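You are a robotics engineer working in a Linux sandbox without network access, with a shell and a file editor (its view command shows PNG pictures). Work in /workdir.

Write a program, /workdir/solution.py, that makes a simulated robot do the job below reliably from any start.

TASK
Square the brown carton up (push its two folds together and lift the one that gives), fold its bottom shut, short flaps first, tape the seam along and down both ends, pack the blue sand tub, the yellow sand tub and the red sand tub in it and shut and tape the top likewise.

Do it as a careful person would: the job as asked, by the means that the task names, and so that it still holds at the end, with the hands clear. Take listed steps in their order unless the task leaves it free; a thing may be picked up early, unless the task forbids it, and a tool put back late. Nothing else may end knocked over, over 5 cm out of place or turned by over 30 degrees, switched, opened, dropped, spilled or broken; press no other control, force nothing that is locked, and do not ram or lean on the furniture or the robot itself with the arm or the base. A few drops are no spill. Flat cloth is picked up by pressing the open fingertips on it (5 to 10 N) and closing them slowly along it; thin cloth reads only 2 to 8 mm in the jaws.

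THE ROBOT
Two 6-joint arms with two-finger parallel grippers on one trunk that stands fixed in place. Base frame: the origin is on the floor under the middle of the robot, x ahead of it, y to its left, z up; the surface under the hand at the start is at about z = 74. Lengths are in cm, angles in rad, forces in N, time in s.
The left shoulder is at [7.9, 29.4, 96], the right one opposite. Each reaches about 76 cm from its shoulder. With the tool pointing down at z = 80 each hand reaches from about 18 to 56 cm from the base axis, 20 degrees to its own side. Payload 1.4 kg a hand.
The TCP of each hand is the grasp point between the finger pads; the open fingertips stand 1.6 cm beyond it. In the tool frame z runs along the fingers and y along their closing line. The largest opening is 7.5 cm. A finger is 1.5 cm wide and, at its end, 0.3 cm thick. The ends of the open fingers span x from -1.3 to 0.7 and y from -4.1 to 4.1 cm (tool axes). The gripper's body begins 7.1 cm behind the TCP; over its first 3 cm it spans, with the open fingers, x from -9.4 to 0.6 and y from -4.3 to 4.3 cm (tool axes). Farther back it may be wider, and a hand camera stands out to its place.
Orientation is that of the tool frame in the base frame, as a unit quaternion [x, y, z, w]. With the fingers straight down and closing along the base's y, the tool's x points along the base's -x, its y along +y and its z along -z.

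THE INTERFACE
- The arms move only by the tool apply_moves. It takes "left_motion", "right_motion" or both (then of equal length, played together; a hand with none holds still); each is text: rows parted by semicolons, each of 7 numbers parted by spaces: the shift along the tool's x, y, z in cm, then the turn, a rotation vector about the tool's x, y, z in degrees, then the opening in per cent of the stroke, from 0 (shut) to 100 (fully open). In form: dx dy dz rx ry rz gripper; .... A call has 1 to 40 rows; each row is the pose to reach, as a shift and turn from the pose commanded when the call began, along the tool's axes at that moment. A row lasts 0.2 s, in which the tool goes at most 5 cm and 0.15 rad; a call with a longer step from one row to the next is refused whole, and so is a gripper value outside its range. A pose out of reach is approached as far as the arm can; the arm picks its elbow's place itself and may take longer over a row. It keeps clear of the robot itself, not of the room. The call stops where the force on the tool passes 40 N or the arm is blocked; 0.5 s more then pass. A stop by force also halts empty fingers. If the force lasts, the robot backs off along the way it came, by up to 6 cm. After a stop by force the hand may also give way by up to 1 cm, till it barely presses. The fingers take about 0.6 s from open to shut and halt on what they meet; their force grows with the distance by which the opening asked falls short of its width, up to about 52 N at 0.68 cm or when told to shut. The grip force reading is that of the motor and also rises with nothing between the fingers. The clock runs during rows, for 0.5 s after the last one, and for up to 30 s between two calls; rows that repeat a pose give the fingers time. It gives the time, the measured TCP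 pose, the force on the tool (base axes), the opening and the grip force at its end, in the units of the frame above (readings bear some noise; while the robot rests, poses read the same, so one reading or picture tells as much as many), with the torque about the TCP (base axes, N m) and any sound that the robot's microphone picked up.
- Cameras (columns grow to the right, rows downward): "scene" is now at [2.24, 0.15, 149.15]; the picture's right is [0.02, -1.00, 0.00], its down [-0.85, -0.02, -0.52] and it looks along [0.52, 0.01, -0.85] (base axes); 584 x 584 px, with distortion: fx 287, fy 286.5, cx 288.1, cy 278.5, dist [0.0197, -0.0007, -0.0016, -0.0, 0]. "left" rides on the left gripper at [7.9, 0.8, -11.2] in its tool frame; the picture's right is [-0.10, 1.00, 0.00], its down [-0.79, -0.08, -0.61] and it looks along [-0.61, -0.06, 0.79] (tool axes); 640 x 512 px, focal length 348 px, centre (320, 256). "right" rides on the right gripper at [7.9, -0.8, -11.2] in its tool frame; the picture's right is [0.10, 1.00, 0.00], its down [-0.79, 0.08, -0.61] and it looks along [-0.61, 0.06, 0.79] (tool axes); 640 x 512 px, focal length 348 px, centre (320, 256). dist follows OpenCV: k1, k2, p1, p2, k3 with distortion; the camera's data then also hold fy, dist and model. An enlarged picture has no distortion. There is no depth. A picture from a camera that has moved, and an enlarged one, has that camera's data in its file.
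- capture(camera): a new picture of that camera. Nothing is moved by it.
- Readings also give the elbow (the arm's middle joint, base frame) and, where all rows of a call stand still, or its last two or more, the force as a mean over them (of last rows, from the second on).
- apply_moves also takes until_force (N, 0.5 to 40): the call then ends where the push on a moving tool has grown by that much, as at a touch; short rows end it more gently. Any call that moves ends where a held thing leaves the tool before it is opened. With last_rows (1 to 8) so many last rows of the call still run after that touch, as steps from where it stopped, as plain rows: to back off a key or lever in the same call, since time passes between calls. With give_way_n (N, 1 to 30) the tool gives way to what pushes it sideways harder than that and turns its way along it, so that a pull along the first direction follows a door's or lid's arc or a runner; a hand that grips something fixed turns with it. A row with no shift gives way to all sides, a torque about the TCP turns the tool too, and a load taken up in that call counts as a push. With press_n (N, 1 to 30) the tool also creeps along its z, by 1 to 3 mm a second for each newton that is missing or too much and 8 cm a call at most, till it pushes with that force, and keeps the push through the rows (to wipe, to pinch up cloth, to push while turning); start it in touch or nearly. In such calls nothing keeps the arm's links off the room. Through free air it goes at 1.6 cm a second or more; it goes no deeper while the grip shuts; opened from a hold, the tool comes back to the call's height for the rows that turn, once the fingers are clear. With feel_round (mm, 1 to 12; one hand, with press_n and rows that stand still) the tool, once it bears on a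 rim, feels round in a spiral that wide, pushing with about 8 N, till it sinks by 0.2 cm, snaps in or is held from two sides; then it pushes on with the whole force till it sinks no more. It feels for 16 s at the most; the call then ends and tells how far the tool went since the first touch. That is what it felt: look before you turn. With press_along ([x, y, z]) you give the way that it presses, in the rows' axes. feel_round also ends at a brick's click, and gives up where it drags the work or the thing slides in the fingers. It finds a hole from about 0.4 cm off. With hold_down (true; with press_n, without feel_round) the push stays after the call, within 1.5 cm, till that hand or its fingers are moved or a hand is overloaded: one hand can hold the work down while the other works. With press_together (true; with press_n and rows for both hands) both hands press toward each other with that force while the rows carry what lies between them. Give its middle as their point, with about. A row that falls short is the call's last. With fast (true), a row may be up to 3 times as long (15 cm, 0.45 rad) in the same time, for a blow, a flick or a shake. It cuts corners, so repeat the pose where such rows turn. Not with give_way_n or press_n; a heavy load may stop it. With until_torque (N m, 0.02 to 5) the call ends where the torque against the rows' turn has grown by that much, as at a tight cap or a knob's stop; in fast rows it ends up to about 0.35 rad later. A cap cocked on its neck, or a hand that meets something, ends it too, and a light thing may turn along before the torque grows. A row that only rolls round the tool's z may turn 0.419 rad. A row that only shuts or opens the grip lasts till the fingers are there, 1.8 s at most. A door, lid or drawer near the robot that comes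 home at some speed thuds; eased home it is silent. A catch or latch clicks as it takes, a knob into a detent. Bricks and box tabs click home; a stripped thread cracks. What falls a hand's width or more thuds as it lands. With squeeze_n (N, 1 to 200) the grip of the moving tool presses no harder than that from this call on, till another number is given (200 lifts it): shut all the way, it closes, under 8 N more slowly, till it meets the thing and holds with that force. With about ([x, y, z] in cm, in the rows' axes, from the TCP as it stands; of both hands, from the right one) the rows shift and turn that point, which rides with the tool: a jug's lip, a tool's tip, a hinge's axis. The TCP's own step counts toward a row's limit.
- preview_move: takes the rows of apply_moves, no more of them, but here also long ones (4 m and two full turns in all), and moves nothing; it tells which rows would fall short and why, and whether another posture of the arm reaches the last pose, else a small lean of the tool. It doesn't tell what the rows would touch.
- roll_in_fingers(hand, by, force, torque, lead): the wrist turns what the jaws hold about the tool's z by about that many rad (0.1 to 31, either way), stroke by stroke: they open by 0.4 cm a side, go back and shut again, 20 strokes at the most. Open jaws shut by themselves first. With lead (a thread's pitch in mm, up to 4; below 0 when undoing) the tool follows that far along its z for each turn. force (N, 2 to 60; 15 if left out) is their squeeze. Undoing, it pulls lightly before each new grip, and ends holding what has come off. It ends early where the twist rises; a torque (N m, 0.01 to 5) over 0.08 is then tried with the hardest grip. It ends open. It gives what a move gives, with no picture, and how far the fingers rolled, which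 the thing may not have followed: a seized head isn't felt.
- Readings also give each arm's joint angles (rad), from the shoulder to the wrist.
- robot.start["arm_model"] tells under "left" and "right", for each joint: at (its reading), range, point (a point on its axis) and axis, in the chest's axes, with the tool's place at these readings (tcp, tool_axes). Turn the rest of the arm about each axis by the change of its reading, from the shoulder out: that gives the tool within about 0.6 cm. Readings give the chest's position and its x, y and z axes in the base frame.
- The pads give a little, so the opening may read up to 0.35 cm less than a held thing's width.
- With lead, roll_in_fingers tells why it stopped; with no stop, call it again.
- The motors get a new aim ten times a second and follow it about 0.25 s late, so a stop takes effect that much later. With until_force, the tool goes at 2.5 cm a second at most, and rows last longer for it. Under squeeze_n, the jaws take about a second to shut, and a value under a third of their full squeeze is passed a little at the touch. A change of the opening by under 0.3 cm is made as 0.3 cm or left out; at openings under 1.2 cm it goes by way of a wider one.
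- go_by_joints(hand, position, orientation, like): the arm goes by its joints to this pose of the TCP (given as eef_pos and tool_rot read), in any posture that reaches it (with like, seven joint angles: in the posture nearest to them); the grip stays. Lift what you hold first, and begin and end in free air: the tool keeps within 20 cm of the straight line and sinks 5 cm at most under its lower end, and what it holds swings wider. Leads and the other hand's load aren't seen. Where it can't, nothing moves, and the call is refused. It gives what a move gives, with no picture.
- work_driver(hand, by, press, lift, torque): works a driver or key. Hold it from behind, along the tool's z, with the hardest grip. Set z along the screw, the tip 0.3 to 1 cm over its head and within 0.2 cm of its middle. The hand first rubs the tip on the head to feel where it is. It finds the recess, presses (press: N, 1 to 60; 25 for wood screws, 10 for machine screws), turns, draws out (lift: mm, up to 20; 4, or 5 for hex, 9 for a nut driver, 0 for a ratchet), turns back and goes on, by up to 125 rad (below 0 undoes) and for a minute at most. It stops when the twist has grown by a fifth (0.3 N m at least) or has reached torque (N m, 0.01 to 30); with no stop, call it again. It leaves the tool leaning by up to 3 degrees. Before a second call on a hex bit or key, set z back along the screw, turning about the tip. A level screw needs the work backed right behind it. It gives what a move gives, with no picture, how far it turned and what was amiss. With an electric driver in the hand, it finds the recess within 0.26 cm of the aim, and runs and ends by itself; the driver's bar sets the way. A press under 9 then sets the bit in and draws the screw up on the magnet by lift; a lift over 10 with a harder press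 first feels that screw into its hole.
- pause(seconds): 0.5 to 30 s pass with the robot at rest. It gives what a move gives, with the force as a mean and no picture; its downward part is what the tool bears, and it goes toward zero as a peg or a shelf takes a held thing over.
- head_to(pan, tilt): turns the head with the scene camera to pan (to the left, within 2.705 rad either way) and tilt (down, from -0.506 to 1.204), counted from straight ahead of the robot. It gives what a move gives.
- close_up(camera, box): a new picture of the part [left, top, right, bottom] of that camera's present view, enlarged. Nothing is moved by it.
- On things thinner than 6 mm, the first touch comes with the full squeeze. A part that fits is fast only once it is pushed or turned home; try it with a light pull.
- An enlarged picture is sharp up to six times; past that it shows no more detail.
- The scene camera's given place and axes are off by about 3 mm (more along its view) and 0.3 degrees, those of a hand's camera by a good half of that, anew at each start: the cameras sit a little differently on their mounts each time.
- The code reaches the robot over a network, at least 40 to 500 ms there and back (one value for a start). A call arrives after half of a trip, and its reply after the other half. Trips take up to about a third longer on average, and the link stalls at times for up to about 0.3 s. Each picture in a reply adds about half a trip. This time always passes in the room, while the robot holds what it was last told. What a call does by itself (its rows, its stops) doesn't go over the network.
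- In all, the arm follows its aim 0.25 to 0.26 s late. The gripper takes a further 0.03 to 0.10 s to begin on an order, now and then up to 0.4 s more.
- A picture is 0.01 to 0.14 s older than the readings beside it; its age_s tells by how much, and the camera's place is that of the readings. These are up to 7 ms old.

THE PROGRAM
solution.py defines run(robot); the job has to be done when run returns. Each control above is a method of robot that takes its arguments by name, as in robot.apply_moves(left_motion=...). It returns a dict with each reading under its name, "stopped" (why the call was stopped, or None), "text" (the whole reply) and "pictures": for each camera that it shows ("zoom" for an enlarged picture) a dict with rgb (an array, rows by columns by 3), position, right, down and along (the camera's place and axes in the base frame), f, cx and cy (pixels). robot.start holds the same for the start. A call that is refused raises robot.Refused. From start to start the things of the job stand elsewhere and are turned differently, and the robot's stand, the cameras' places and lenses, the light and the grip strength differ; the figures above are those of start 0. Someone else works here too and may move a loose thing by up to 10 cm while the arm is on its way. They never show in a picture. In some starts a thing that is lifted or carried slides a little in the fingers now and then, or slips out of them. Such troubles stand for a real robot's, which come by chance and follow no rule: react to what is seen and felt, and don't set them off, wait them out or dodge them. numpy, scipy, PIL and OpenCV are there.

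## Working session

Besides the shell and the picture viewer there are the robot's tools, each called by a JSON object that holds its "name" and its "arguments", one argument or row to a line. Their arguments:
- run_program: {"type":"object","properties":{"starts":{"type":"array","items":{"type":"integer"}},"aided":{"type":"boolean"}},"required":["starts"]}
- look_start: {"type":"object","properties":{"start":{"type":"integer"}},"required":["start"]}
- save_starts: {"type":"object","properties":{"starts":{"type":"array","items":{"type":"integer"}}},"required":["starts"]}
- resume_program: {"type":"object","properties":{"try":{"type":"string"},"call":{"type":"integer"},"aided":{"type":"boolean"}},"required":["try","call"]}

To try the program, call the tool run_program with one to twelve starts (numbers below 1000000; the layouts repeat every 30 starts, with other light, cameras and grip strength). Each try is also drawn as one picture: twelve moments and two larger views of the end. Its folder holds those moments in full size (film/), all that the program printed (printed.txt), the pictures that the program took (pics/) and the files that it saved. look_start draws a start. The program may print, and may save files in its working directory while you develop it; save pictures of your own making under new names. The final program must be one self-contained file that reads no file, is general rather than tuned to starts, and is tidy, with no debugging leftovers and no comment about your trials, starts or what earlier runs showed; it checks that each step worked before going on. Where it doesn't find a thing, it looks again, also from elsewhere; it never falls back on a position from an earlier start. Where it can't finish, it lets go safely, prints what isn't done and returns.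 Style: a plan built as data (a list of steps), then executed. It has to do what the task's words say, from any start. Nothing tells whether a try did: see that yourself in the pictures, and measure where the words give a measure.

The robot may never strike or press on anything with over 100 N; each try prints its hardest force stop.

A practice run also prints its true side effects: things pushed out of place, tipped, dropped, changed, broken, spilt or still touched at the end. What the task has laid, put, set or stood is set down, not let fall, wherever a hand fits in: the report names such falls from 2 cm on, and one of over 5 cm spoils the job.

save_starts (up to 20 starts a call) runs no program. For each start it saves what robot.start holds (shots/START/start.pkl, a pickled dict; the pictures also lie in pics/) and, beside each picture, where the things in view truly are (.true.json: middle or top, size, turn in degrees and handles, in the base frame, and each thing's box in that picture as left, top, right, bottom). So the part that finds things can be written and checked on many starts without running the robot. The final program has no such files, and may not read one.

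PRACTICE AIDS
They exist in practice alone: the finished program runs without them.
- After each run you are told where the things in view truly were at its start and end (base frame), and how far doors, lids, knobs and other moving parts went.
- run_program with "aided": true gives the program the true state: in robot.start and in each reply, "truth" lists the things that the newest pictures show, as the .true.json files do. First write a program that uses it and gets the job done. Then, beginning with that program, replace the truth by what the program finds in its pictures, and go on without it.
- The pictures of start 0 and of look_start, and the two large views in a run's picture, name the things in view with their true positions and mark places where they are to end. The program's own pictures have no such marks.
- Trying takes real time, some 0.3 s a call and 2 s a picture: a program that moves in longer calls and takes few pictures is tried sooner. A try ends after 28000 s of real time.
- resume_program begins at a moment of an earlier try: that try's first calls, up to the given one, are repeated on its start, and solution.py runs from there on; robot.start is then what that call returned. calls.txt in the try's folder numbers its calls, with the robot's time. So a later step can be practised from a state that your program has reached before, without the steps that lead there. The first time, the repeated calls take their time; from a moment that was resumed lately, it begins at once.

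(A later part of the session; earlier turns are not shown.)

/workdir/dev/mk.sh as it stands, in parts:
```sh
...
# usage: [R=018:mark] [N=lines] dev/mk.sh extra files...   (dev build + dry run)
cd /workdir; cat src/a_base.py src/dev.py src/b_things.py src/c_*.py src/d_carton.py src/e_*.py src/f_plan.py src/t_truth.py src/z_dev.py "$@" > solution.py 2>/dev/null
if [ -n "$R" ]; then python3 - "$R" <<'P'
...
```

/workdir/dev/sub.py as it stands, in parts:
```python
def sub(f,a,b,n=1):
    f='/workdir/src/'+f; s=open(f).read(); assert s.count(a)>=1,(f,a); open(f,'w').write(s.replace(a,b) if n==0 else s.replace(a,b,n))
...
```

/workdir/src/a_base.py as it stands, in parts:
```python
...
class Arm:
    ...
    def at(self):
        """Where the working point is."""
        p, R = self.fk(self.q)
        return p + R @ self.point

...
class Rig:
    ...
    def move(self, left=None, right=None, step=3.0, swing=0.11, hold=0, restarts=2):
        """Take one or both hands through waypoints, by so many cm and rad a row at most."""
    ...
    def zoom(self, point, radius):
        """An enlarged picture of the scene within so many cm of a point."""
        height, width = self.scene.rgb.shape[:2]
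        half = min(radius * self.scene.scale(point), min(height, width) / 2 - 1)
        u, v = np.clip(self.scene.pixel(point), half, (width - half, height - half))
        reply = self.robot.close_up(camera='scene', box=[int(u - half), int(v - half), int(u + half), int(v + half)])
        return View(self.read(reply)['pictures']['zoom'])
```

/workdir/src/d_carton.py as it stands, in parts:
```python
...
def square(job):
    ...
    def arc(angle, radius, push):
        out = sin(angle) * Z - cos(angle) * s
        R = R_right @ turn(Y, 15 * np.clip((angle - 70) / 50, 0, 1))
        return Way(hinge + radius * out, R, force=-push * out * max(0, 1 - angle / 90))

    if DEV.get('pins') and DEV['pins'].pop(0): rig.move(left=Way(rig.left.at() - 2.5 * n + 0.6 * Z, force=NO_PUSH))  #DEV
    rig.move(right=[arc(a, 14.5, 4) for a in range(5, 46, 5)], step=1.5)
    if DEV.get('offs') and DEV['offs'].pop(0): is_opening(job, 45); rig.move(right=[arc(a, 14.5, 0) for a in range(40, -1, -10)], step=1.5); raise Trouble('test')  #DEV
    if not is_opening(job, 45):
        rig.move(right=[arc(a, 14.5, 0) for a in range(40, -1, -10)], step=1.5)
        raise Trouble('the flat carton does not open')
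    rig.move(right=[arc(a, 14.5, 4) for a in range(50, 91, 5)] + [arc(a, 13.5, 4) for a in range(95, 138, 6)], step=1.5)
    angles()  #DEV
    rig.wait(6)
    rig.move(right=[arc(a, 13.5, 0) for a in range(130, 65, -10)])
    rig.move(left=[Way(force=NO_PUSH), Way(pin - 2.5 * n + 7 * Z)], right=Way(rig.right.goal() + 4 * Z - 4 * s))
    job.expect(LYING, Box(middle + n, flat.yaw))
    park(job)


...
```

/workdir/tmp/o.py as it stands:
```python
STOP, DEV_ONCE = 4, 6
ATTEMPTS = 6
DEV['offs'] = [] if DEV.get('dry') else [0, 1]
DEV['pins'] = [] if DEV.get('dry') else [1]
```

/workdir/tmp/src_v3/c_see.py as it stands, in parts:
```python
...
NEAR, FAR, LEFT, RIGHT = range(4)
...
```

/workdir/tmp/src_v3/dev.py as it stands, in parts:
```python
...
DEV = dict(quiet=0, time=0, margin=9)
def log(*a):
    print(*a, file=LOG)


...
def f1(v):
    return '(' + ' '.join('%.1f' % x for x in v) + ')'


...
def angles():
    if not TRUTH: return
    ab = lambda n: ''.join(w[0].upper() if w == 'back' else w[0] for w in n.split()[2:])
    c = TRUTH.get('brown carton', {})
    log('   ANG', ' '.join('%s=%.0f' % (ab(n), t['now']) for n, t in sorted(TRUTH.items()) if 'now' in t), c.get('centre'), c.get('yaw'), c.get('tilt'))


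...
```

```bash
cd /workdir && grep -n "def resume" -A32 src/*.py | cut -c1-220; grep -n "def mark" -A16 src/*.py | cut -c1-220; sed -n '/^class Arm/,/^class Rig/p' src/a_base.py
```

```text
src/dev.py:91:def resume(job):
src/dev.py-92-    if 'RESUME' not in globals():
src/dev.py-93-        return 0
src/dev.py-94-    def rich(x):
src/dev.py-95-        if isinstance(x, dict): return {k: rich(v) for k, v in x.items()}
src/dev.py-96-        if isinstance(x, tuple) and len(x) == 3 and isinstance(x[0], str) and x[0] == 'NT': return globals()[x[1]](*[rich(v) for v in x[2]])
src/dev.py-97-        if isinstance(x, list): return [rich(v) for v in x]
src/dev.py-98-        return x
src/dev.py-99-    st = rich(pickle.loads(RESUME))
src/dev.py-100-    job.__dict__.update(st['job']); job.rig.blocks = st['blocks']
src/dev.py-101-    for h, d in st['arms'].items():
src/dev.py-102-        job.rig.arms[h].__dict__.update(d)
src/dev.py-103-    job.rig.face(*HEAD_POSES[0])
src/dev.py-104-    return int(RESUME_AT) + 1
src/dev.py-105-
src/dev.py-106-
src/dev.py-107-ARM0 = {'left': {'at': [0.32498, 0.30177, 0.0, 1.58598, 1.25926, 1.56957, 0.32655], 'range': [[-2.58309, 3.01942], [-1.53589, 2.05949], [0.0, 0.0], [0.03491, 3.05433], [-1.53589, 1.53589], [0.03491, 3.1066
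src/dev.py:73:def mark(job, name):
src/dev.py-74-    rig = job.rig
src/dev.py-75-    log('MARK', name, DEV['time'])
src/dev.py-76-    if DEV.get('bent', (0,))[0] > 1: log('   BENT', *DEV['bent'])
src/dev.py-77-    DEV['bent'] = (0,)
src/dev.py-78-    st = dict(job={k: v for k, v in job.__dict__.items() if k != 'rig'}, blocks=rig.blocks,
src/dev.py-79-              arms={h: {k: getattr(a, k) for k in 'camera dq dp point command aim grip force q adrift'.split()} for h, a in rig.arms.items()})
src/dev.py-80-    def plain(x):
src/dev.py-81-        if isinstance(x, dict): return {k: plain(v) for k, v in x.items()}
src/dev.py-82-        if isinstance(x, View): return None
src/dev.py-83-        if isinstance(x, tuple) and hasattr(x, '_fields'): return ('NT', type(x).__name__, [plain(v) for v in x])
src/dev.py-84-        if isinstance(x, list): return [plain(v) for v in x]
src/dev.py-85-        return x
src/dev.py-86-    with open('state_%s.pkl' % name, 'wb') as f:
src/dev.py-87-        pickle.dump((DEV['time'], pickle.dumps(plain(st))), f)
src/dev.py-88-    return name == STOP
src/dev.py-89-
class Arm:
    """One arm: its kinematics, the error of its readings, and what it has been told."""

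    def __init__(self, name, model, chest):
        self.name = name
        self.used = [i for i, axis in enumerate(model['axis']) if norm(axis) > 0.5]
        self.q0 = np.array(model['at'])[self.used]
        self.low, self.high = np.array(model['range'])[self.used].T
        self.low[2] = STRAIGHT_ELBOW
        self.points = np.array(model['point'])[self.used] + chest
        self.axes = np.array([unit(model['axis'][i]) for i in self.used])
        self.skews = [np.cross(np.eye(3), axis) for axis in self.axes]
        self.p0 = np.array(model['tcp']) + chest
        self.R0 = Rotation.from_matrix(np.array(model['tool_axes']).T).as_matrix()
        self.dq, self.dp = np.zeros(6), np.zeros(3)
        self.point = TIP
        self.release()
        self.q = self.width = self.command = self.aim = self.grip = self.camera = None
        self.force = self.last_push = NO_PUSH
        self.adrift, self.slack = False, SLACK

    def take(self, weight, weight_at, balls, put_back):
        """Note what the hand now holds, and how that can be set down safely."""
        self.weight, self.weight_at, self.held, self.put_back = weight, weight_at, balls, put_back

    def release(self):
        self.take(0.0, TCP, np.zeros((0, 4)), None)

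    def chain(self, q):
        """The tool's pose, and each joint's point and axis, as the robot reckons them."""
        R, shift, points, axes = np.eye(3), np.zeros(3), [], []
        for K, axis, p, d in zip(self.skews, self.axes, self.points, q - self.q0):
            points.append(R @ p + shift)
            axes.append(R @ axis)
            step = np.eye(3) + math.sin(d) * K + (1 - math.cos(d)) * K @ K
            shift = shift + R @ (p - step @ p)
            R = R @ step
        return R @ self.p0 + shift, R @ self.R0, np.array(points), np.array(axes)

    def fk(self, q):
        p, R = self.chain(q + self.dq)[:2]
        return p + self.dp, R

    def ik(self, p, R, q, true=True):
        """Joint angles for a TCP pose, and their margin to the limits (below 0: out of reach)."""
        dq, dp = (self.dq, self.dp) if true else (0, 0)
        for _ in range(40):
            p1, R1, points, axes = self.chain(q + dq)
            error = np.r_[(p - dp - p1) / 20, rotvec(R @ R1.T)]
            if np.abs(error).max() < 1e-4:
                break
            J = np.vstack([np.cross(axes, p1 - points).T / 20, axes.T])
            step = np.linalg.solve(J.T @ J + 1e-4 * np.eye(6), J.T @ error)
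            q = np.clip(q + step * min(1, 0.4 / np.abs(step).max()), self.low, self.high)
        miss = np.abs(error).max()
        return q, (min((q - self.low).min(), (self.high - q).min()) if miss < 3e-3 else -miss)

    def solve(self, p, R):
        wrist = p + R @ WRIST - self.points[0]
        swing = self.axes[0][2] * math.atan2(wrist[1], wrist[0])
        seeds = [self.q] + [vec(swing, *rest, 1.57, roll) for roll in (0, -1.5, 1.5)
                            for rest in ((0.5, 1.6, 0.5), (0.3, 2.2, -0.8))]
        best = None
        for seed in seeds:
            best = max(filter(None, (best, self.ik(p, R, seed))), key=lambda found: found[1])
            if best[1] > 0:
                break
        return best

    def closest(self, p, R, q):
        """Joint angles for a TCP pose. Near the joints' limits the working point keeps its place, and the tool turns a little."""
        q, margin = self.ik(p, R, q)
        low, high = self.low + (0.03, 0.03, 0.12, 0.03, 0.03, 0.03), self.high - 0.03
        if margin > 0 and (low < q).all() and (q < high).all():
            return q

        def misses(q):
            p1, R1 = self.fk(q)
            return np.r_[p1 - p + (R1 - R) @ self.point, 5 * rotvec(R1 @ R.T)]

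        fit = least_squares(misses, np.clip(q, low + 1e-6, high - 1e-6), bounds=(low, high))
        dev_closest(self, p, fit)  #DEV
        if norm(fit.fun) > 1.25:
            raise Trouble('the %s hand cannot reach its place' % self.name)
        return fit.x

    def ease(self, ways):
        """How well all these ways are within reach: the least margin to a joint's limit, as far as that matters."""
        return min(0.2, *(self.solve(way.p - way.R @ self.point, way.R)[1] for way in ways))

    def elbow(self, way):
        """How far the elbow is bent at a waypoint. A stretched arm keeps its height badly."""
        return self.solve(way.p - way.R @ self.point, way.R)[0][2]

    def sag(self, q, force):
        """How far the soft joints yield while the tool carries its load and pushes with this force."""
        p, R, points, axes = self.chain(q + self.dq)
        torque = np.cross(p + R @ self.point - points, -force) + np.cross(p + R @ self.weight_at - points, -self.weight * Z)
        return (torque * axes).sum(1) / 100 / JOINT_STIFFNESS

    def command_for(self, q, force):
        """The pose to command for a push. A hand that lags too far behind counts as blocked, so the push may be lessened."""
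        place = self.fk(q)[0]
        for share in np.linspace(1, 0.3, 15):
            p, R = self.chain(np.clip(q - self.sag(q, share * force), self.low + 0.01, self.high - 0.01))[:2]
            if norm(p - place) < self.slack + SLACK_PER_NEWTON * norm(share * force + self.weight * Z):
                break
        DEV.setdefault('share', {})[self.name] = share if force.any() else 1  #DEV
        return p, R

    def balls(self, q, grip=None):
        """Spheres (x, y, z, radius) that cover the arm and what it holds."""
        p, R, points, axes = self.chain(q + self.dq)
        spread = vec(0, (self.grip if grip is None else grip) / 200 * STROKE, 0, 0)
        tool = np.vstack([FINGER_BALLS + spread, FINGER_BALLS - spread, HAND_BALLS, self.held])
        wrist, along = p + R @ WRIST, unit(points[3] - points[2])
        across = np.cross(axes[2], along)
        knee = points[2] + 6 * along + 5.5 * across * np.sign(across[2])
        parts = [np.c_[p + tool[:, :3] @ R.T, tool[:, 3]],
                 [[*(wrist + 6.3 * unit(points[4] - wrist)), 3.7], [*points[2], 6], [*(wrist + points[3]) / 2, 3.8]],
                 np.c_[np.linspace(knee, points[3], 7), np.full(7, 3.9)],
                 np.c_[np.linspace(points[1], points[2], UPPER_ARM), np.full(UPPER_ARM, 3.9)]]
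        return np.vstack(parts) + np.r_[self.dp, 0]

    def reckon_aim(self):
        """Work out from the command where the hand has been sent."""
        q = self.ik(*self.command, self.q, true=False)[0]
        self.aim = self.fk(q + self.sag(q, self.force))

    def settle(self):
        """At the start and after a stop, the arm is commanded to where it stood, which is about where it stands."""
        self.command, self.force, self.adrift = self.command_for(self.q, NO_PUSH), NO_PUSH, True
        self.reckon_aim()

    def at(self):
        """Where the working point is."""
        p, R = self.fk(self.q)
        return p + R @ self.point

    def goal(self):
        """Where the working point has been sent."""
        return self.aim[0] + self.aim[1] @ self.point

    def way(self):
        """The waypoint to which the hand has been sent."""
        return Way(self.goal(), self.aim[1], self.grip, self.force)


# ---------------------------------------------------------------- pictures

class View:
    """A picture with its camera."""

    def __init__(self, picture):
        self.rgb = np.asarray(picture['rgb'])
        self.p = np.array(picture['position'], float)
        self.R = np.array([picture['right'], picture['down'], picture['along']], float)
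        self.K = np.array([[picture['f'], 0, picture['cx']], [0, picture.get('fy', picture['f']), picture['cy']], [0, 0, 1]], float)
        self.dist = np.array(picture.get('dist', np.zeros(5)), float)

    def pixel(self, points):
        c = (np.asarray(points, float) - self.p) @ self.R.T
        depth = np.maximum(c[..., 2], 0.5)
        x, y = c[..., 0] / depth, c[..., 1] / depth
        if self.dist.any():
            k1, k2, p1, p2, k3 = self.dist
            r2 = x * x + y * y
            gain = 1 + r2 * (k1 + r2 * (k2 + r2 * k3))
            x, y = x * gain + 2 * p1 * x * y + p2 * (r2 + 2 * x * x), y * gain + p1 * (r2 + 2 * y * y) + 2 * p2 * x * y
        return np.stack([self.K[0, 0] * x + self.K[0, 2], self.K[1, 1] * y + self.K[1, 2]], -1)

    def ray(self, pixels):
        pixels = np.asarray(pixels, float)
        flat = cv2.undistortPoints(pixels.reshape(-1, 1, 2), self.K, self.dist).reshape(-1, 2)
        return (np.c_[flat, np.ones(len(flat))] @ self.R).reshape(pixels.shape[:-1] + (3,))

    def on_level(self, pixels, z):
        d = self.ray(pixels)
        return self.p + d * ((z - self.p[2]) / d[..., 2])[..., None]

    def sample(self, image, points):
        """An image's values where a grid of points is seen."""
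        pixels = self.pixel(points).astype(np.float32)
        return cv2.remap(image, pixels[..., 0], pixels[..., 1], cv2.INTER_LINEAR)

    def scale(self, point):
        """Pixels per cm at a point."""
        return self.K[0, 0] / np.maximum((np.asarray(point) - self.p) @ self.R[2], 1)


# ---------------------------------------------------------------- the robot

class Rig:
```

```bash
cd /workdir && cat > tmp/e.py <<'E'
from sub import *
sub('d_carton.py', '''    rig.move(right=[arc(a, 14.5, 4) for a in range(50, 91, 5)] + [arc(a, 13.5, 4) for a in range(95, 138, 6)], step=1.5)
''', '''    log('   LEFT', f1(rig.left.at() - pin))  #DEV
    for part in DEV.get('parts', ()): rig.move(right=[arc(a, 14.5 if a < 93 else 13.5, 4) for a in part], step=1.5); rig.zoom(middle, 26); log('   LEFT', f1(rig.left.at() - pin)); angles()  #DEV
    if not DEV.get('parts'):  #DEV
     rig.move(right=[arc(a, 14.5, 4) for a in range(50, 91, 5)] + [arc(a, 13.5, 4) for a in range(95, 138, 6)], step=1.5)
    rig.zoom(middle, 26); log('   LEFT', f1(rig.left.at() - pin))  #DEV
''')
E
cp src/d_carton.py tmp/d_before_parts.py; PYTHONPATH=dev ./py tmp/e.py && printf "STOP, DEV_ONCE = 4, 1\nDEV['parts'] = [] if DEV.get('dry') else [(50, 55, 60), (65, 70), (75, 80), (85, 90), (95, 101, 107), (113, 119, 125, 131, 137)]\n" > tmp/o.py && R=124_start197:3 dev/mk.sh tmp/o.py
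```

```text
resume try 124_start197 call 252
   margin 0.37 
DRY OK arms gap 4.9 time 57 cpu 0.5
```

{"name": "resume_program", "arguments": {
  "try": "124_start197",
  "call": 206,
  "aided": true
}}

```text
start 197: the program ran to its end; ended at 475 s after 42 calls; force stops 0; side effects: none; picture: runs/125_start197/film.png
truly, at the start (base frame, cm): blue sand tub middle [49.8, 7.0, 76.5], turned -88.0 degrees; brown carton inside top [49.9, -22.3, 81.8], turned -105.0 degrees; yellow sand tub middle [55.7, -0.9, 76.5], turned -51.0 degrees; red sand tub middle [58.8, 8.5, 76.5], turned -81.0 degrees; brown carton front bottom flap middle [45.7, -21.2, 74.2], turned to 0.0 degrees (shut 90.0, open 0.0); brown carton back bottom flap middle [41.7, -35.6, 75.1], turned to 0.0 degrees (shut 90.0, open 0.0); brown carton left bottom flap middle [47.0, -17.9, 74.8], turned to 0.0 degrees (shut 90.0, open 0.0); brown carton back wall middle [50.3, -38.0, 75.1], turned to 178.0 degrees (shut 90.0, open 0.0); brown carton left wall middle [55.2, -20.1, 74.8], turned to 2.0 degrees (shut 90.0, open 0.0); folded yellow t-shirt middle [56.8, 30.8, 77.1], turned -89.0 degrees; folded yellow t-shirt middle [57.9, 30.1, 75.0], turned -91.0 degrees; brown carton left top flap middle [63.3, -22.3, 74.8], turned to 0.0 degrees (shut 90.0, open 0.0); brown carton front top flap middle [62.8, -25.8, 74.2], turned to 0.0 degrees (shut 90.0, open 0.0); brown carton back top flap middle [58.9, -40.3, 75.1], turned to 0.0 degrees (shut 90.0, open 0.0)
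truly, at the end (base frame, cm): brown carton middle [58.7, -20.4, 74.2], turned -91.0 degrees; blue sand tub middle [49.9, 7.6, 76.5], turned -90.0 degrees; yellow sand tub middle [55.0, -0.1, 76.5], turned -56.0 degrees; red sand tub middle [58.9, 8.9, 76.5], turned -83.0 degrees; brown carton right bottom flap middle [50.1, -31.5, 81.9], turned to 0.0 degrees (shut 90.0, open 0.0); folded yellow t-shirt middle [56.8, 30.8, 77.1], turned -89.0 degrees; brown carton back bottom flap middle [49.8, -20.2, 89.5], turned to 0.4 degrees (shut 90.0, open 0.0); folded yellow t-shirt middle [57.9, 30.1, 75.0], turned -91.0 degrees
truly, parts that move: brown carton front bottom flap turns from 90 (shut) to 0 (open) degrees: 0 at the start, 0 to 0.3 on the way, -0 at the end; brown carton back bottom flap turns from 90 (shut) to 0 (open) degrees: 0 at the start, 0 to 0.5 on the way, 0.4 at the end; brown carton left bottom flap turns from 90 (shut) to 0 (open) degrees: 0 at the start, 0 to 0.5 on the way, 0.5 at the end; brown carton back wall turns from 90 (shut) to 0 (open) degrees: 178 at the start, 45 to 178 on the way, 89.6 at the end; brown carton left wall turns from 90 (shut) to 0 (open) degrees: 2 at the start, 2 to 135 on the way, 90.4 at the end; brown carton left top flap turns from 90 (shut) to 0 (open) degrees: 0 at the start, 0 to 0.1 on the way, 0.1 at the end; brown carton front top flap turns from 90 (shut) to 0 (open) degrees: 0 at the start, 0 to 0 on the way, 0 at the end; brown carton back top flap turns from 90 (shut) to 0 (open) degrees: 0 at the start, 0 to 0.2 on the way, 0.2 at the end
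```

```bash
cd /workdir && d=$(ls -d runs/125*); echo $d; grep -v "^   F l\|OFF" $d/log.txt | cut -c1-170
```

```text
runs/125_start197
== 4 square the carton
   BOX flat (57.3 -20.9 88.0 3.1 0.0 0.0 0.0 0.0) misfit 0.02 err (0.0 -0.1 -0.0) yaw -0.3 skew 3
   ANG Bbf=0 rbf=0 [57.3, -20.7, 74.2] -92.0 0
   ELBOW 0.94 (4.8 -5.9 -6.5)
t415 l (42.8 -21.9 80.0) e(0.1 0.2 0.1) w0.0 
t421 r (54.9 -48.0 80.0) e(-0.0 -0.4 0.2) w7.5 
   CONFIRM (0.0 -0.0 -0.1 -0.1) misfit 0.03 gain 0.00
t422 l (42.8 -21.9 75.0) e(0.1 0.1 0.5) w0.0 r (54.9 -48.0 75.0) e(-0.1 -0.4 0.2) w7.5 
t425 r (54.9 -48.0 74.7) e(-0.3 -0.3 -0.3) F(0.0 0.0 -7.0)lag 3.3*1.00 w7.4 
t427 r (54.9 -48.0 74.2) e(0.2 -0.1 0.5) w7.5 
t430 l (42.8 -21.9 74.7) e(-0.2 0.3 -0.3) F(0.0 0.0 -7.0)lag 6.3*0.65 w0.0 
   HEIGHT 0.6
t436 l (46.0 -22.0 73.6) e(-0.0 -0.4 1.1) w0.0 
t438 l (46.0 -22.4 74.8) e(-0.3 -0.1 -0.2) F(1.4 -2.8 -10.0)lag 7.3*0.65 w0.0 
   PIN (3.2 -0.6 0.2) (-0.3 -0.1 -0.2)
t439 r (54.9 -46.3 74.7) e(0.0 0.6 0.1) F(0.1 4.0 0.0)lag 2.3*1.00 w7.5 
   ANG Bbf=0 Btf=0 Bw=172 fbf=-0 ftf=0 lbf=0 ltf=0 lw=8 rbf=0 [58.5, -21.0, 74.2] -93.0 0
t443 r (55.1 -42.1 84.8) e(-0.3 -0.3 -1.5) F(0.0 1.4 -1.4)lag 1.6*1.00 w7.5 
   OPENING (1.0 -0.4 -1.6 -0.9) misfit 0.03
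   ANG Bbf=0 Btf=0 Bw=138 fbf=0 ftf=0 lbf=0 ltf=0 lw=42 rbf=0 [58.5, -21.0, 74.4] -92.0 1
   LEFT (2.9 -0.6 0.6)
t444 r (55.2 -39.0 87.1) e(-0.3 -1.0 -1.6) F(0.0 0.7 -1.2)lag 1.9*1.00 w7.5 
   LEFT (2.9 -0.6 0.6)
   ANG Bbf=0 Btf=0 Bw=125 fbf=0 ftf=0 lbf=0 ltf=0 lw=55 rbf=0 [58.5, -21.0, 74.4] -92.0 1
t445 r (55.3 -36.8 88.1) e(-0.2 -1.2 -1.4) F(0.0 0.3 -0.8)lag 1.9*1.00 w7.5 
   LEFT (2.9 -0.6 0.7)
   ANG Bbf=0 Btf=0 Bw=114 fbf=0 ftf=0 lbf=0 ltf=0 lw=66 rbf=0 rtf=-0 rw=66 [58.5, -21.0, 74.4] -92.0 1
t446 r (55.4 -34.3 88.8) e(-0.2 -1.4 -1.2) F(0.0 0.1 -0.4)lag 2.0*1.00 w7.5 
   LEFT (3.0 -0.7 0.7)
   ANG Bbf=0 Btf=0 Bw=104 fbf=0 ftf=0 lbf=0 ltf=0 lw=76 rbf=0 rtf=-0 rw=76 [58.6, -20.7, 74.7] -91.0 3
t447 r (55.5 -31.8 89.0) e(-0.0 -1.4 -0.9) w7.5 
   LEFT (3.0 -0.6 0.7)
   ANG Bbf=0 Btf=0 Bw=93 fbf=0 ftf=0 lbf=0 ltf=0 lw=87 rbf=0 rtf=-0 rw=87 [58.7, -20.5, 74.7] -91.0 2
t449 r (55.6 -27.9 87.4) e(0.3 -1.2 0.0) w7.5 
   LEFT (3.0 -0.6 0.6)
   ANG Bbf=0 Btf=0 Bw=75 fbf=-0 ftf=0 lbf=0 ltf=0 lw=105 rbf=0 rtf=-0 rw=105 [58.7, -20.5, 74.2] -91.0 0
t451 r (55.8 -21.9 83.7) e(0.3 -1.1 0.5) w7.5 
   LEFT (3.0 -0.6 0.6)
   ANG Bbf=0 Btf=0 Bw=45 fbf=-0 ftf=0 lbf=0 ltf=0 lw=135 rbf=0 rtf=-0 rw=135 [58.7, -20.5, 74.2] -91.0 0
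   LEFT (3.0 -0.6 0.6)
   ANG Bbf=0 Btf=0 Bw=45 fbf=-0 ftf=0 lbf=0 ltf=0 lw=135 rbf=0 rtf=-0 rw=135 [58.7, -20.5, 74.2] -91.0 0
t459 r (55.3 -36.4 87.2) e(-0.1 0.0 -0.5) w7.5 
t462 l (40.3 -21.8 81.0) e(0.2 -0.4 -0.1) w0.0 r (55.2 -40.4 91.2) e(0.1 0.3 0.1) w7.5 
t470 l (22.0 42.0 97.0) e(0.3 -0.0 0.1) w0.0 
t474 r (20.0 -50.0 97.0) e(0.2 -0.1 -0.1) w7.5 
   BOX lying (58.5 -20.5 89.1 90.4 0.0 0.0 0.0 0.0) misfit 0.10 0.03 err (-0.1 -0.1 -0.0) yaw -0.4 skew 90
   ANG Bbf=0 Btf=0 Bw=90 fbf=-0 ftf=0 lbf=0 ltf=0 lw=90 rbf=0 rtf=-0 rw=90 [58.7, -20.4, 74.2] -91.0 0
MARK 4 474.5
```

```bash
cd /workdir && cat > tmp/e.py <<'E'
from sub import *
sub('d_carton.py', "max(0, 1 - angle / 90))", "max(0, 1 - angle / DEV.get('fade', 90)))")
E
PYTHONPATH=dev ./py tmp/e.py; printf "STOP, DEV_ONCE = 4, 1\nDEV['parts'] = [] if DEV.get('dry') else [(50, 55, 60, 65, 70, 75, 80), (85, 90, 95, 101, 107, 113, 119, 125, 131, 137)]\n" > tmp/o.py && R=124_start197:3 dev/mk.sh tmp/o.py
```

```text
resume try 124_start197 call 252
   margin 0.37 
DRY OK arms gap 4.9 time 55 cpu 0.5
```

{"name": "resume_program", "arguments": {
  "try": "124_start197",
  "call": 206,
  "aided": true
}}

```text
start 197: the program ran to its end; ended at 472 s after 34 calls; force stops 0; side effects: none; picture: runs/126_start197/film.png
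truly, at the start (base frame, cm): blue sand tub middle [49.8, 7.0, 76.5], turned -88.0 degrees; brown carton inside top [49.9, -22.3, 81.8], turned -105.0 degrees; yellow sand tub middle [55.7, -0.9, 76.5], turned -51.0 degrees; red sand tub middle [58.8, 8.5, 76.5], turned -81.0 degrees; brown carton front bottom flap middle [45.7, -21.2, 74.2], turned to 0.0 degrees (shut 90.0, open 0.0); brown carton back bottom flap middle [41.7, -35.6, 75.1], turned to 0.0 degrees (shut 90.0, open 0.0); brown carton left bottom flap middle [47.0, -17.9, 74.8], turned to 0.0 degrees (shut 90.0, open 0.0); brown carton back wall middle [50.3, -38.0, 75.1], turned to 178.0 degrees (shut 90.0, open 0.0); brown carton left wall middle [55.2, -20.1, 74.8], turned to 2.0 degrees (shut 90.0, open 0.0); folded yellow t-shirt middle [56.8, 30.8, 77.1], turned -89.0 degrees; folded yellow t-shirt middle [57.9, 30.1, 75.0], turned -91.0 degrees; brown carton left top flap middle [63.3, -22.3, 74.8], turned to 0.0 degrees (shut 90.0, open 0.0); brown carton front top flap middle [62.8, -25.8, 74.2], turned to 0.0 degrees (shut 90.0, open 0.0); brown carton back top flap middle [58.9, -40.3, 75.1], turned to 0.0 degrees (shut 90.0, open 0.0)
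truly, at the end (base frame, cm): brown carton middle [58.8, -20.3, 74.2], turned -90.0 degrees; blue sand tub middle [49.9, 7.6, 76.5], turned -90.0 degrees; yellow sand tub middle [55.0, -0.1, 76.5], turned -56.0 degrees; red sand tub middle [58.9, 8.9, 76.5], turned -83.0 degrees; brown carton right bottom flap middle [50.3, -31.4, 81.9], turned to 0.0 degrees (shut 90.0, open 0.0); folded yellow t-shirt middle [56.8, 30.8, 77.1], turned -89.0 degrees; brown carton back bottom flap middle [49.9, -20.2, 89.5], turned to 0.4 degrees (shut 90.0, open 0.0); folded yellow t-shirt middle [57.9, 30.1, 75.0], turned -91.0 degrees
truly, parts that move: brown carton front bottom flap turns from 90 (shut) to 0 (open) degrees: 0 at the start, 0 to 0.3 on the way, -0 at the end; brown carton back bottom flap turns from 90 (shut) to 0 (open) degrees: 0 at the start, 0 to 0.4 on the way, 0.4 at the end; brown carton left bottom flap turns from 90 (shut) to 0 (open) degrees: 0 at the start, 0 to 0.5 on the way, 0.5 at the end; brown carton back wall turns from 90 (shut) to 0 (open) degrees: 178 at the start, 45 to 178 on the way, 89.8 at the end; brown carton left wall turns from 90 (shut) to 0 (open) degrees: 2 at the start, 2 to 135 on the way, 90.2 at the end; brown carton left top flap turns from 90 (shut) to 0 (open) degrees: 0 at the start, 0 to 0.1 on the way, 0.1 at the end; brown carton front top flap turns from 90 (shut) to 0 (open) degrees: 0 at the start, 0 to 0 on the way, 0 at the end; brown carton back top flap turns from 90 (shut) to 0 (open) degrees: 0 at the start, 0 to 0.2 on the way, 0.2 at the end
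```

```bash
cd /workdir && echo "DEV['fade'] = 150" >> solution.py
```

```text
(no output)
```

{"name": "resume_program", "arguments": {
  "try": "124_start197",
  "call": 206,
  "aided": true
}}

```text
start 197: the program ran to its end; ended at 473 s after 34 calls; force stops 0; side effects: none; picture: runs/127_start197/film.png
truly, at the start (base frame, cm): blue sand tub middle [49.8, 7.0, 76.5], turned -88.0 degrees; brown carton inside top [49.9, -22.3, 81.8], turned -105.0 degrees; yellow sand tub middle [55.7, -0.9, 76.5], turned -51.0 degrees; red sand tub middle [58.8, 8.5, 76.5], turned -81.0 degrees; brown carton front bottom flap middle [45.7, -21.2, 74.2], turned to 0.0 degrees (shut 90.0, open 0.0); brown carton back bottom flap middle [41.7, -35.6, 75.1], turned to 0.0 degrees (shut 90.0, open 0.0); brown carton left bottom flap middle [47.0, -17.9, 74.8], turned to 0.0 degrees (shut 90.0, open 0.0); brown carton back wall middle [50.3, -38.0, 75.1], turned to 178.0 degrees (shut 90.0, open 0.0); brown carton left wall middle [55.2, -20.1, 74.8], turned to 2.0 degrees (shut 90.0, open 0.0); folded yellow t-shirt middle [56.8, 30.8, 77.1], turned -89.0 degrees; folded yellow t-shirt middle [57.9, 30.1, 75.0], turned -91.0 degrees; brown carton left top flap middle [63.3, -22.3, 74.8], turned to 0.0 degrees (shut 90.0, open 0.0); brown carton front top flap middle [62.8, -25.8, 74.2], turned to 0.0 degrees (shut 90.0, open 0.0); brown carton back top flap middle [58.9, -40.3, 75.1], turned to 0.0 degrees (shut 90.0, open 0.0)
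truly, at the end (base frame, cm): brown carton middle [58.6, -20.8, 74.2], turned -92.0 degrees; blue sand tub middle [49.9, 7.6, 76.5], turned -90.0 degrees; yellow sand tub middle [55.0, -0.1, 76.5], turned -56.0 degrees; red sand tub middle [58.9, 8.9, 76.5], turned -83.0 degrees; brown carton right bottom flap middle [49.8, -31.6, 81.9], turned to 0.0 degrees (shut 90.0, open 0.0); folded yellow t-shirt middle [56.8, 30.8, 77.1], turned -89.0 degrees; brown carton back bottom flap middle [49.8, -20.4, 89.5], turned to 0.4 degrees (shut 90.0, open 0.0); folded yellow t-shirt middle [57.9, 30.1, 75.0], turned -91.0 degrees; brown carton right wall middle [58.3, -31.9, 81.9], turned to 90.4 degrees (shut 90.0, open 0.0)
truly, parts that move: brown carton front bottom flap turns from 90 (shut) to 0 (open) degrees: 0 at the start, 0 to 0.5 on the way, -0 at the end; brown carton back bottom flap turns from 90 (shut) to 0 (open) degrees: 0 at the start, 0 to 0.4 on the way, 0.4 at the end; brown carton left bottom flap turns from 90 (shut) to 0 (open) degrees: 0 at the start, 0 to 0.5 on the way, 0.5 at the end; brown carton back wall turns from 90 (shut) to 0 (open) degrees: 178 at the start, 45 to 178 on the way, 89.6 at the end; brown carton left wall turns from 90 (shut) to 0 (open) degrees: 2 at the start, 2 to 135 on the way, 90.4 at the end; brown carton left top flap turns from 90 (shut) to 0 (open) degrees: 0 at the start, 0 to 0.1 on the way, 0.1 at the end; brown carton front top flap turns from 90 (shut) to 0 (open) degrees: 0 at the start, 0 to 0 on the way, 0 at the end; brown carton back top flap turns from 90 (shut) to 0 (open) degrees: 0 at the start, 0 to 0.2 on the way, 0.2 at the end
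```

```bash
cd /workdir && for d in runs/126* runs/127*; do echo $d; sed -n '/PIN/,$p' $d/log.txt | grep -v "^   F l\|OFF" | cut -c1-170; done
```

```text
runs/126_start197
   PIN (3.2 -0.6 0.2) (-0.1 -0.0 -0.1)
t439 r (55.0 -46.3 74.7) e(0.1 0.6 -0.0) F(0.1 4.0 0.0)lag 2.3*1.00 w7.5 
   ANG Bbf=0 Btf=0 Bw=172 fbf=-0 ftf=0 lbf=0 ltf=0 lw=8 rbf=0 [58.6, -21.0, 74.2] -92.0 0
t443 r (55.2 -42.1 84.8) e(-0.3 -0.3 -1.5) F(0.1 1.4 -1.4)lag 1.6*1.00 w7.5 
   OPENING (1.1 -0.4 -1.9 -1.0) misfit 0.04
   ANG Bbf=0 Btf=0 Bw=138 fbf=0 ftf=0 lbf=0 ltf=0 lw=42 rbf=0 [58.6, -21.0, 74.5] -92.0 2
   LEFT (3.0 -0.7 0.6)
t445 r (55.4 -34.3 88.8) e(-0.2 -1.2 -1.2) F(0.0 0.1 -0.4)lag 1.8*1.00 w7.5 
   LEFT (3.0 -0.7 0.6)
   ANG Bbf=0 Btf=0 Bw=103 fbf=0 ftf=0 lbf=0 ltf=0 lw=77 rbf=0 rtf=-0 rw=77 [58.7, -20.8, 74.6] -92.0 2
t448 r (55.9 -22.0 83.7) e(0.4 -1.0 0.6) w7.5 
   LEFT (3.0 -0.7 0.6)
   ANG Bbf=0 Btf=0 Bw=45 fbf=-0 ftf=0 lbf=0 ltf=0 lw=135 rbf=0 rtf=-0 rw=135 [58.8, -20.3, 74.2] -90.0 0
   LEFT (3.0 -0.7 0.6)
   ANG Bbf=0 Btf=0 Bw=45 fbf=-0 ftf=0 lbf=0 ltf=0 lw=135 rbf=0 rtf=-0 rw=135 [58.8, -20.3, 74.2] -90.0 0
t456 r (55.4 -36.4 87.2) e(-0.1 -0.1 -0.5) w7.5 
t459 l (40.4 -21.8 81.0) e(0.1 -0.2 -0.2) w0.0 r (55.2 -40.4 91.2) e(-0.0 0.0 0.0) w7.5 
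t467 l (22.0 42.0 97.0) e(0.2 -0.1 0.1) w0.0 
t472 r (20.0 -50.0 97.0) e(0.1 -0.1 -0.1) w7.5 
   BOX lying (58.7 -20.4 89.7 90.2 0.0 0.0 0.0 0.0) misfit 0.11 0.03 err (-0.0 -0.1 -0.0) yaw -0.2 skew 90
   ANG Bbf=0 Btf=0 Bw=90 fbf=-0 ftf=0 lbf=0 ltf=0 lw=90 rbf=0 rtf=-0 rw=90 [58.8, -20.3, 74.2] -90.0 0
MARK 4 471.7
runs/127_start197
   PIN (3.2 -0.6 0.3) (-0.4 -0.2 -0.1)
t439 r (55.0 -46.3 74.7) e(0.1 0.6 -0.0) F(0.1 4.0 0.0)lag 2.3*1.00 w7.5 
   ANG Bbf=0 Btf=0 Bw=172 fbf=-0 ftf=0 lbf=0 ltf=0 lw=8 rbf=0 [58.6, -21.0, 74.2] -93.0 0
t443 r (55.2 -42.1 84.8) e(-0.2 -0.3 -1.5) F(0.1 2.0 -2.0)lag 1.8*1.00 w7.5 
   OPENING (1.0 -0.3 -1.2 -1.8) misfit 0.03
   ANG Bbf=0 Btf=0 Bw=138 fbf=0 ftf=0 lbf=0 ltf=0 lw=42 rbf=0 [58.6, -20.9, 74.3] -92.0 1
   LEFT (2.9 -0.7 0.6)
t445 r (55.4 -34.3 88.8) e(-0.2 -1.3 -1.4) F(0.0 0.3 -1.8)lag 1.7*1.00 w7.5 
   LEFT (2.9 -0.7 0.6)
   ANG Bbf=0 Btf=0 Bw=103 fbf=0 ftf=0 lbf=0 ltf=0 lw=77 rbf=0 rtf=-0 rw=77 [58.6, -20.9, 74.3] -92.0 1
t449 r (55.9 -22.0 83.7) e(0.2 -1.5 0.4) F(-0.0 -0.3 -0.2)lag 2.0*1.00 w7.5 
   LEFT (3.0 -0.7 0.6)
   ANG Bbf=0 Btf=0 Bw=45 fbf=-0 ftf=0 lbf=0 ltf=0 lw=135 rbf=0 rtf=-0 rw=135 [58.6, -20.8, 74.2] -92.0 0
   LEFT (3.0 -0.7 0.6)
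   ANG Bbf=0 Btf=0 Bw=45 fbf=-0 ftf=0 lbf=0 ltf=0 lw=135 rbf=0 rtf=-0 rw=135 [58.6, -20.8, 74.2] -92.0 0
t458 r (55.4 -36.4 87.2) e(-0.1 -0.0 -0.6) w7.5 
t460 l (40.4 -21.8 81.0) e(0.1 -0.3 -0.0) w0.0 r (55.2 -40.4 91.2) e(0.0 -0.0 0.0) w7.5 
t469 l (22.0 42.0 97.0) e(0.2 -0.2 0.1) w0.0 
t473 r (20.0 -50.0 97.0) e(0.0 -0.1 -0.1) w7.5 
   BOX lying (58.5 -20.9 87.9 90.3 0.0 0.0 0.0 0.0) misfit 0.10 0.03 err (-0.1 -0.1 -0.0) yaw -0.4 skew 90
   ANG Bbf=0 Btf=0 Bw=90 fbf=-0 ftf=0 lbf=0 ltf=0 lw=90 rbf=0 rtf=-0 rw=90 [58.6, -20.8, 74.2] -92.0 0
MARK 4 473.1
```

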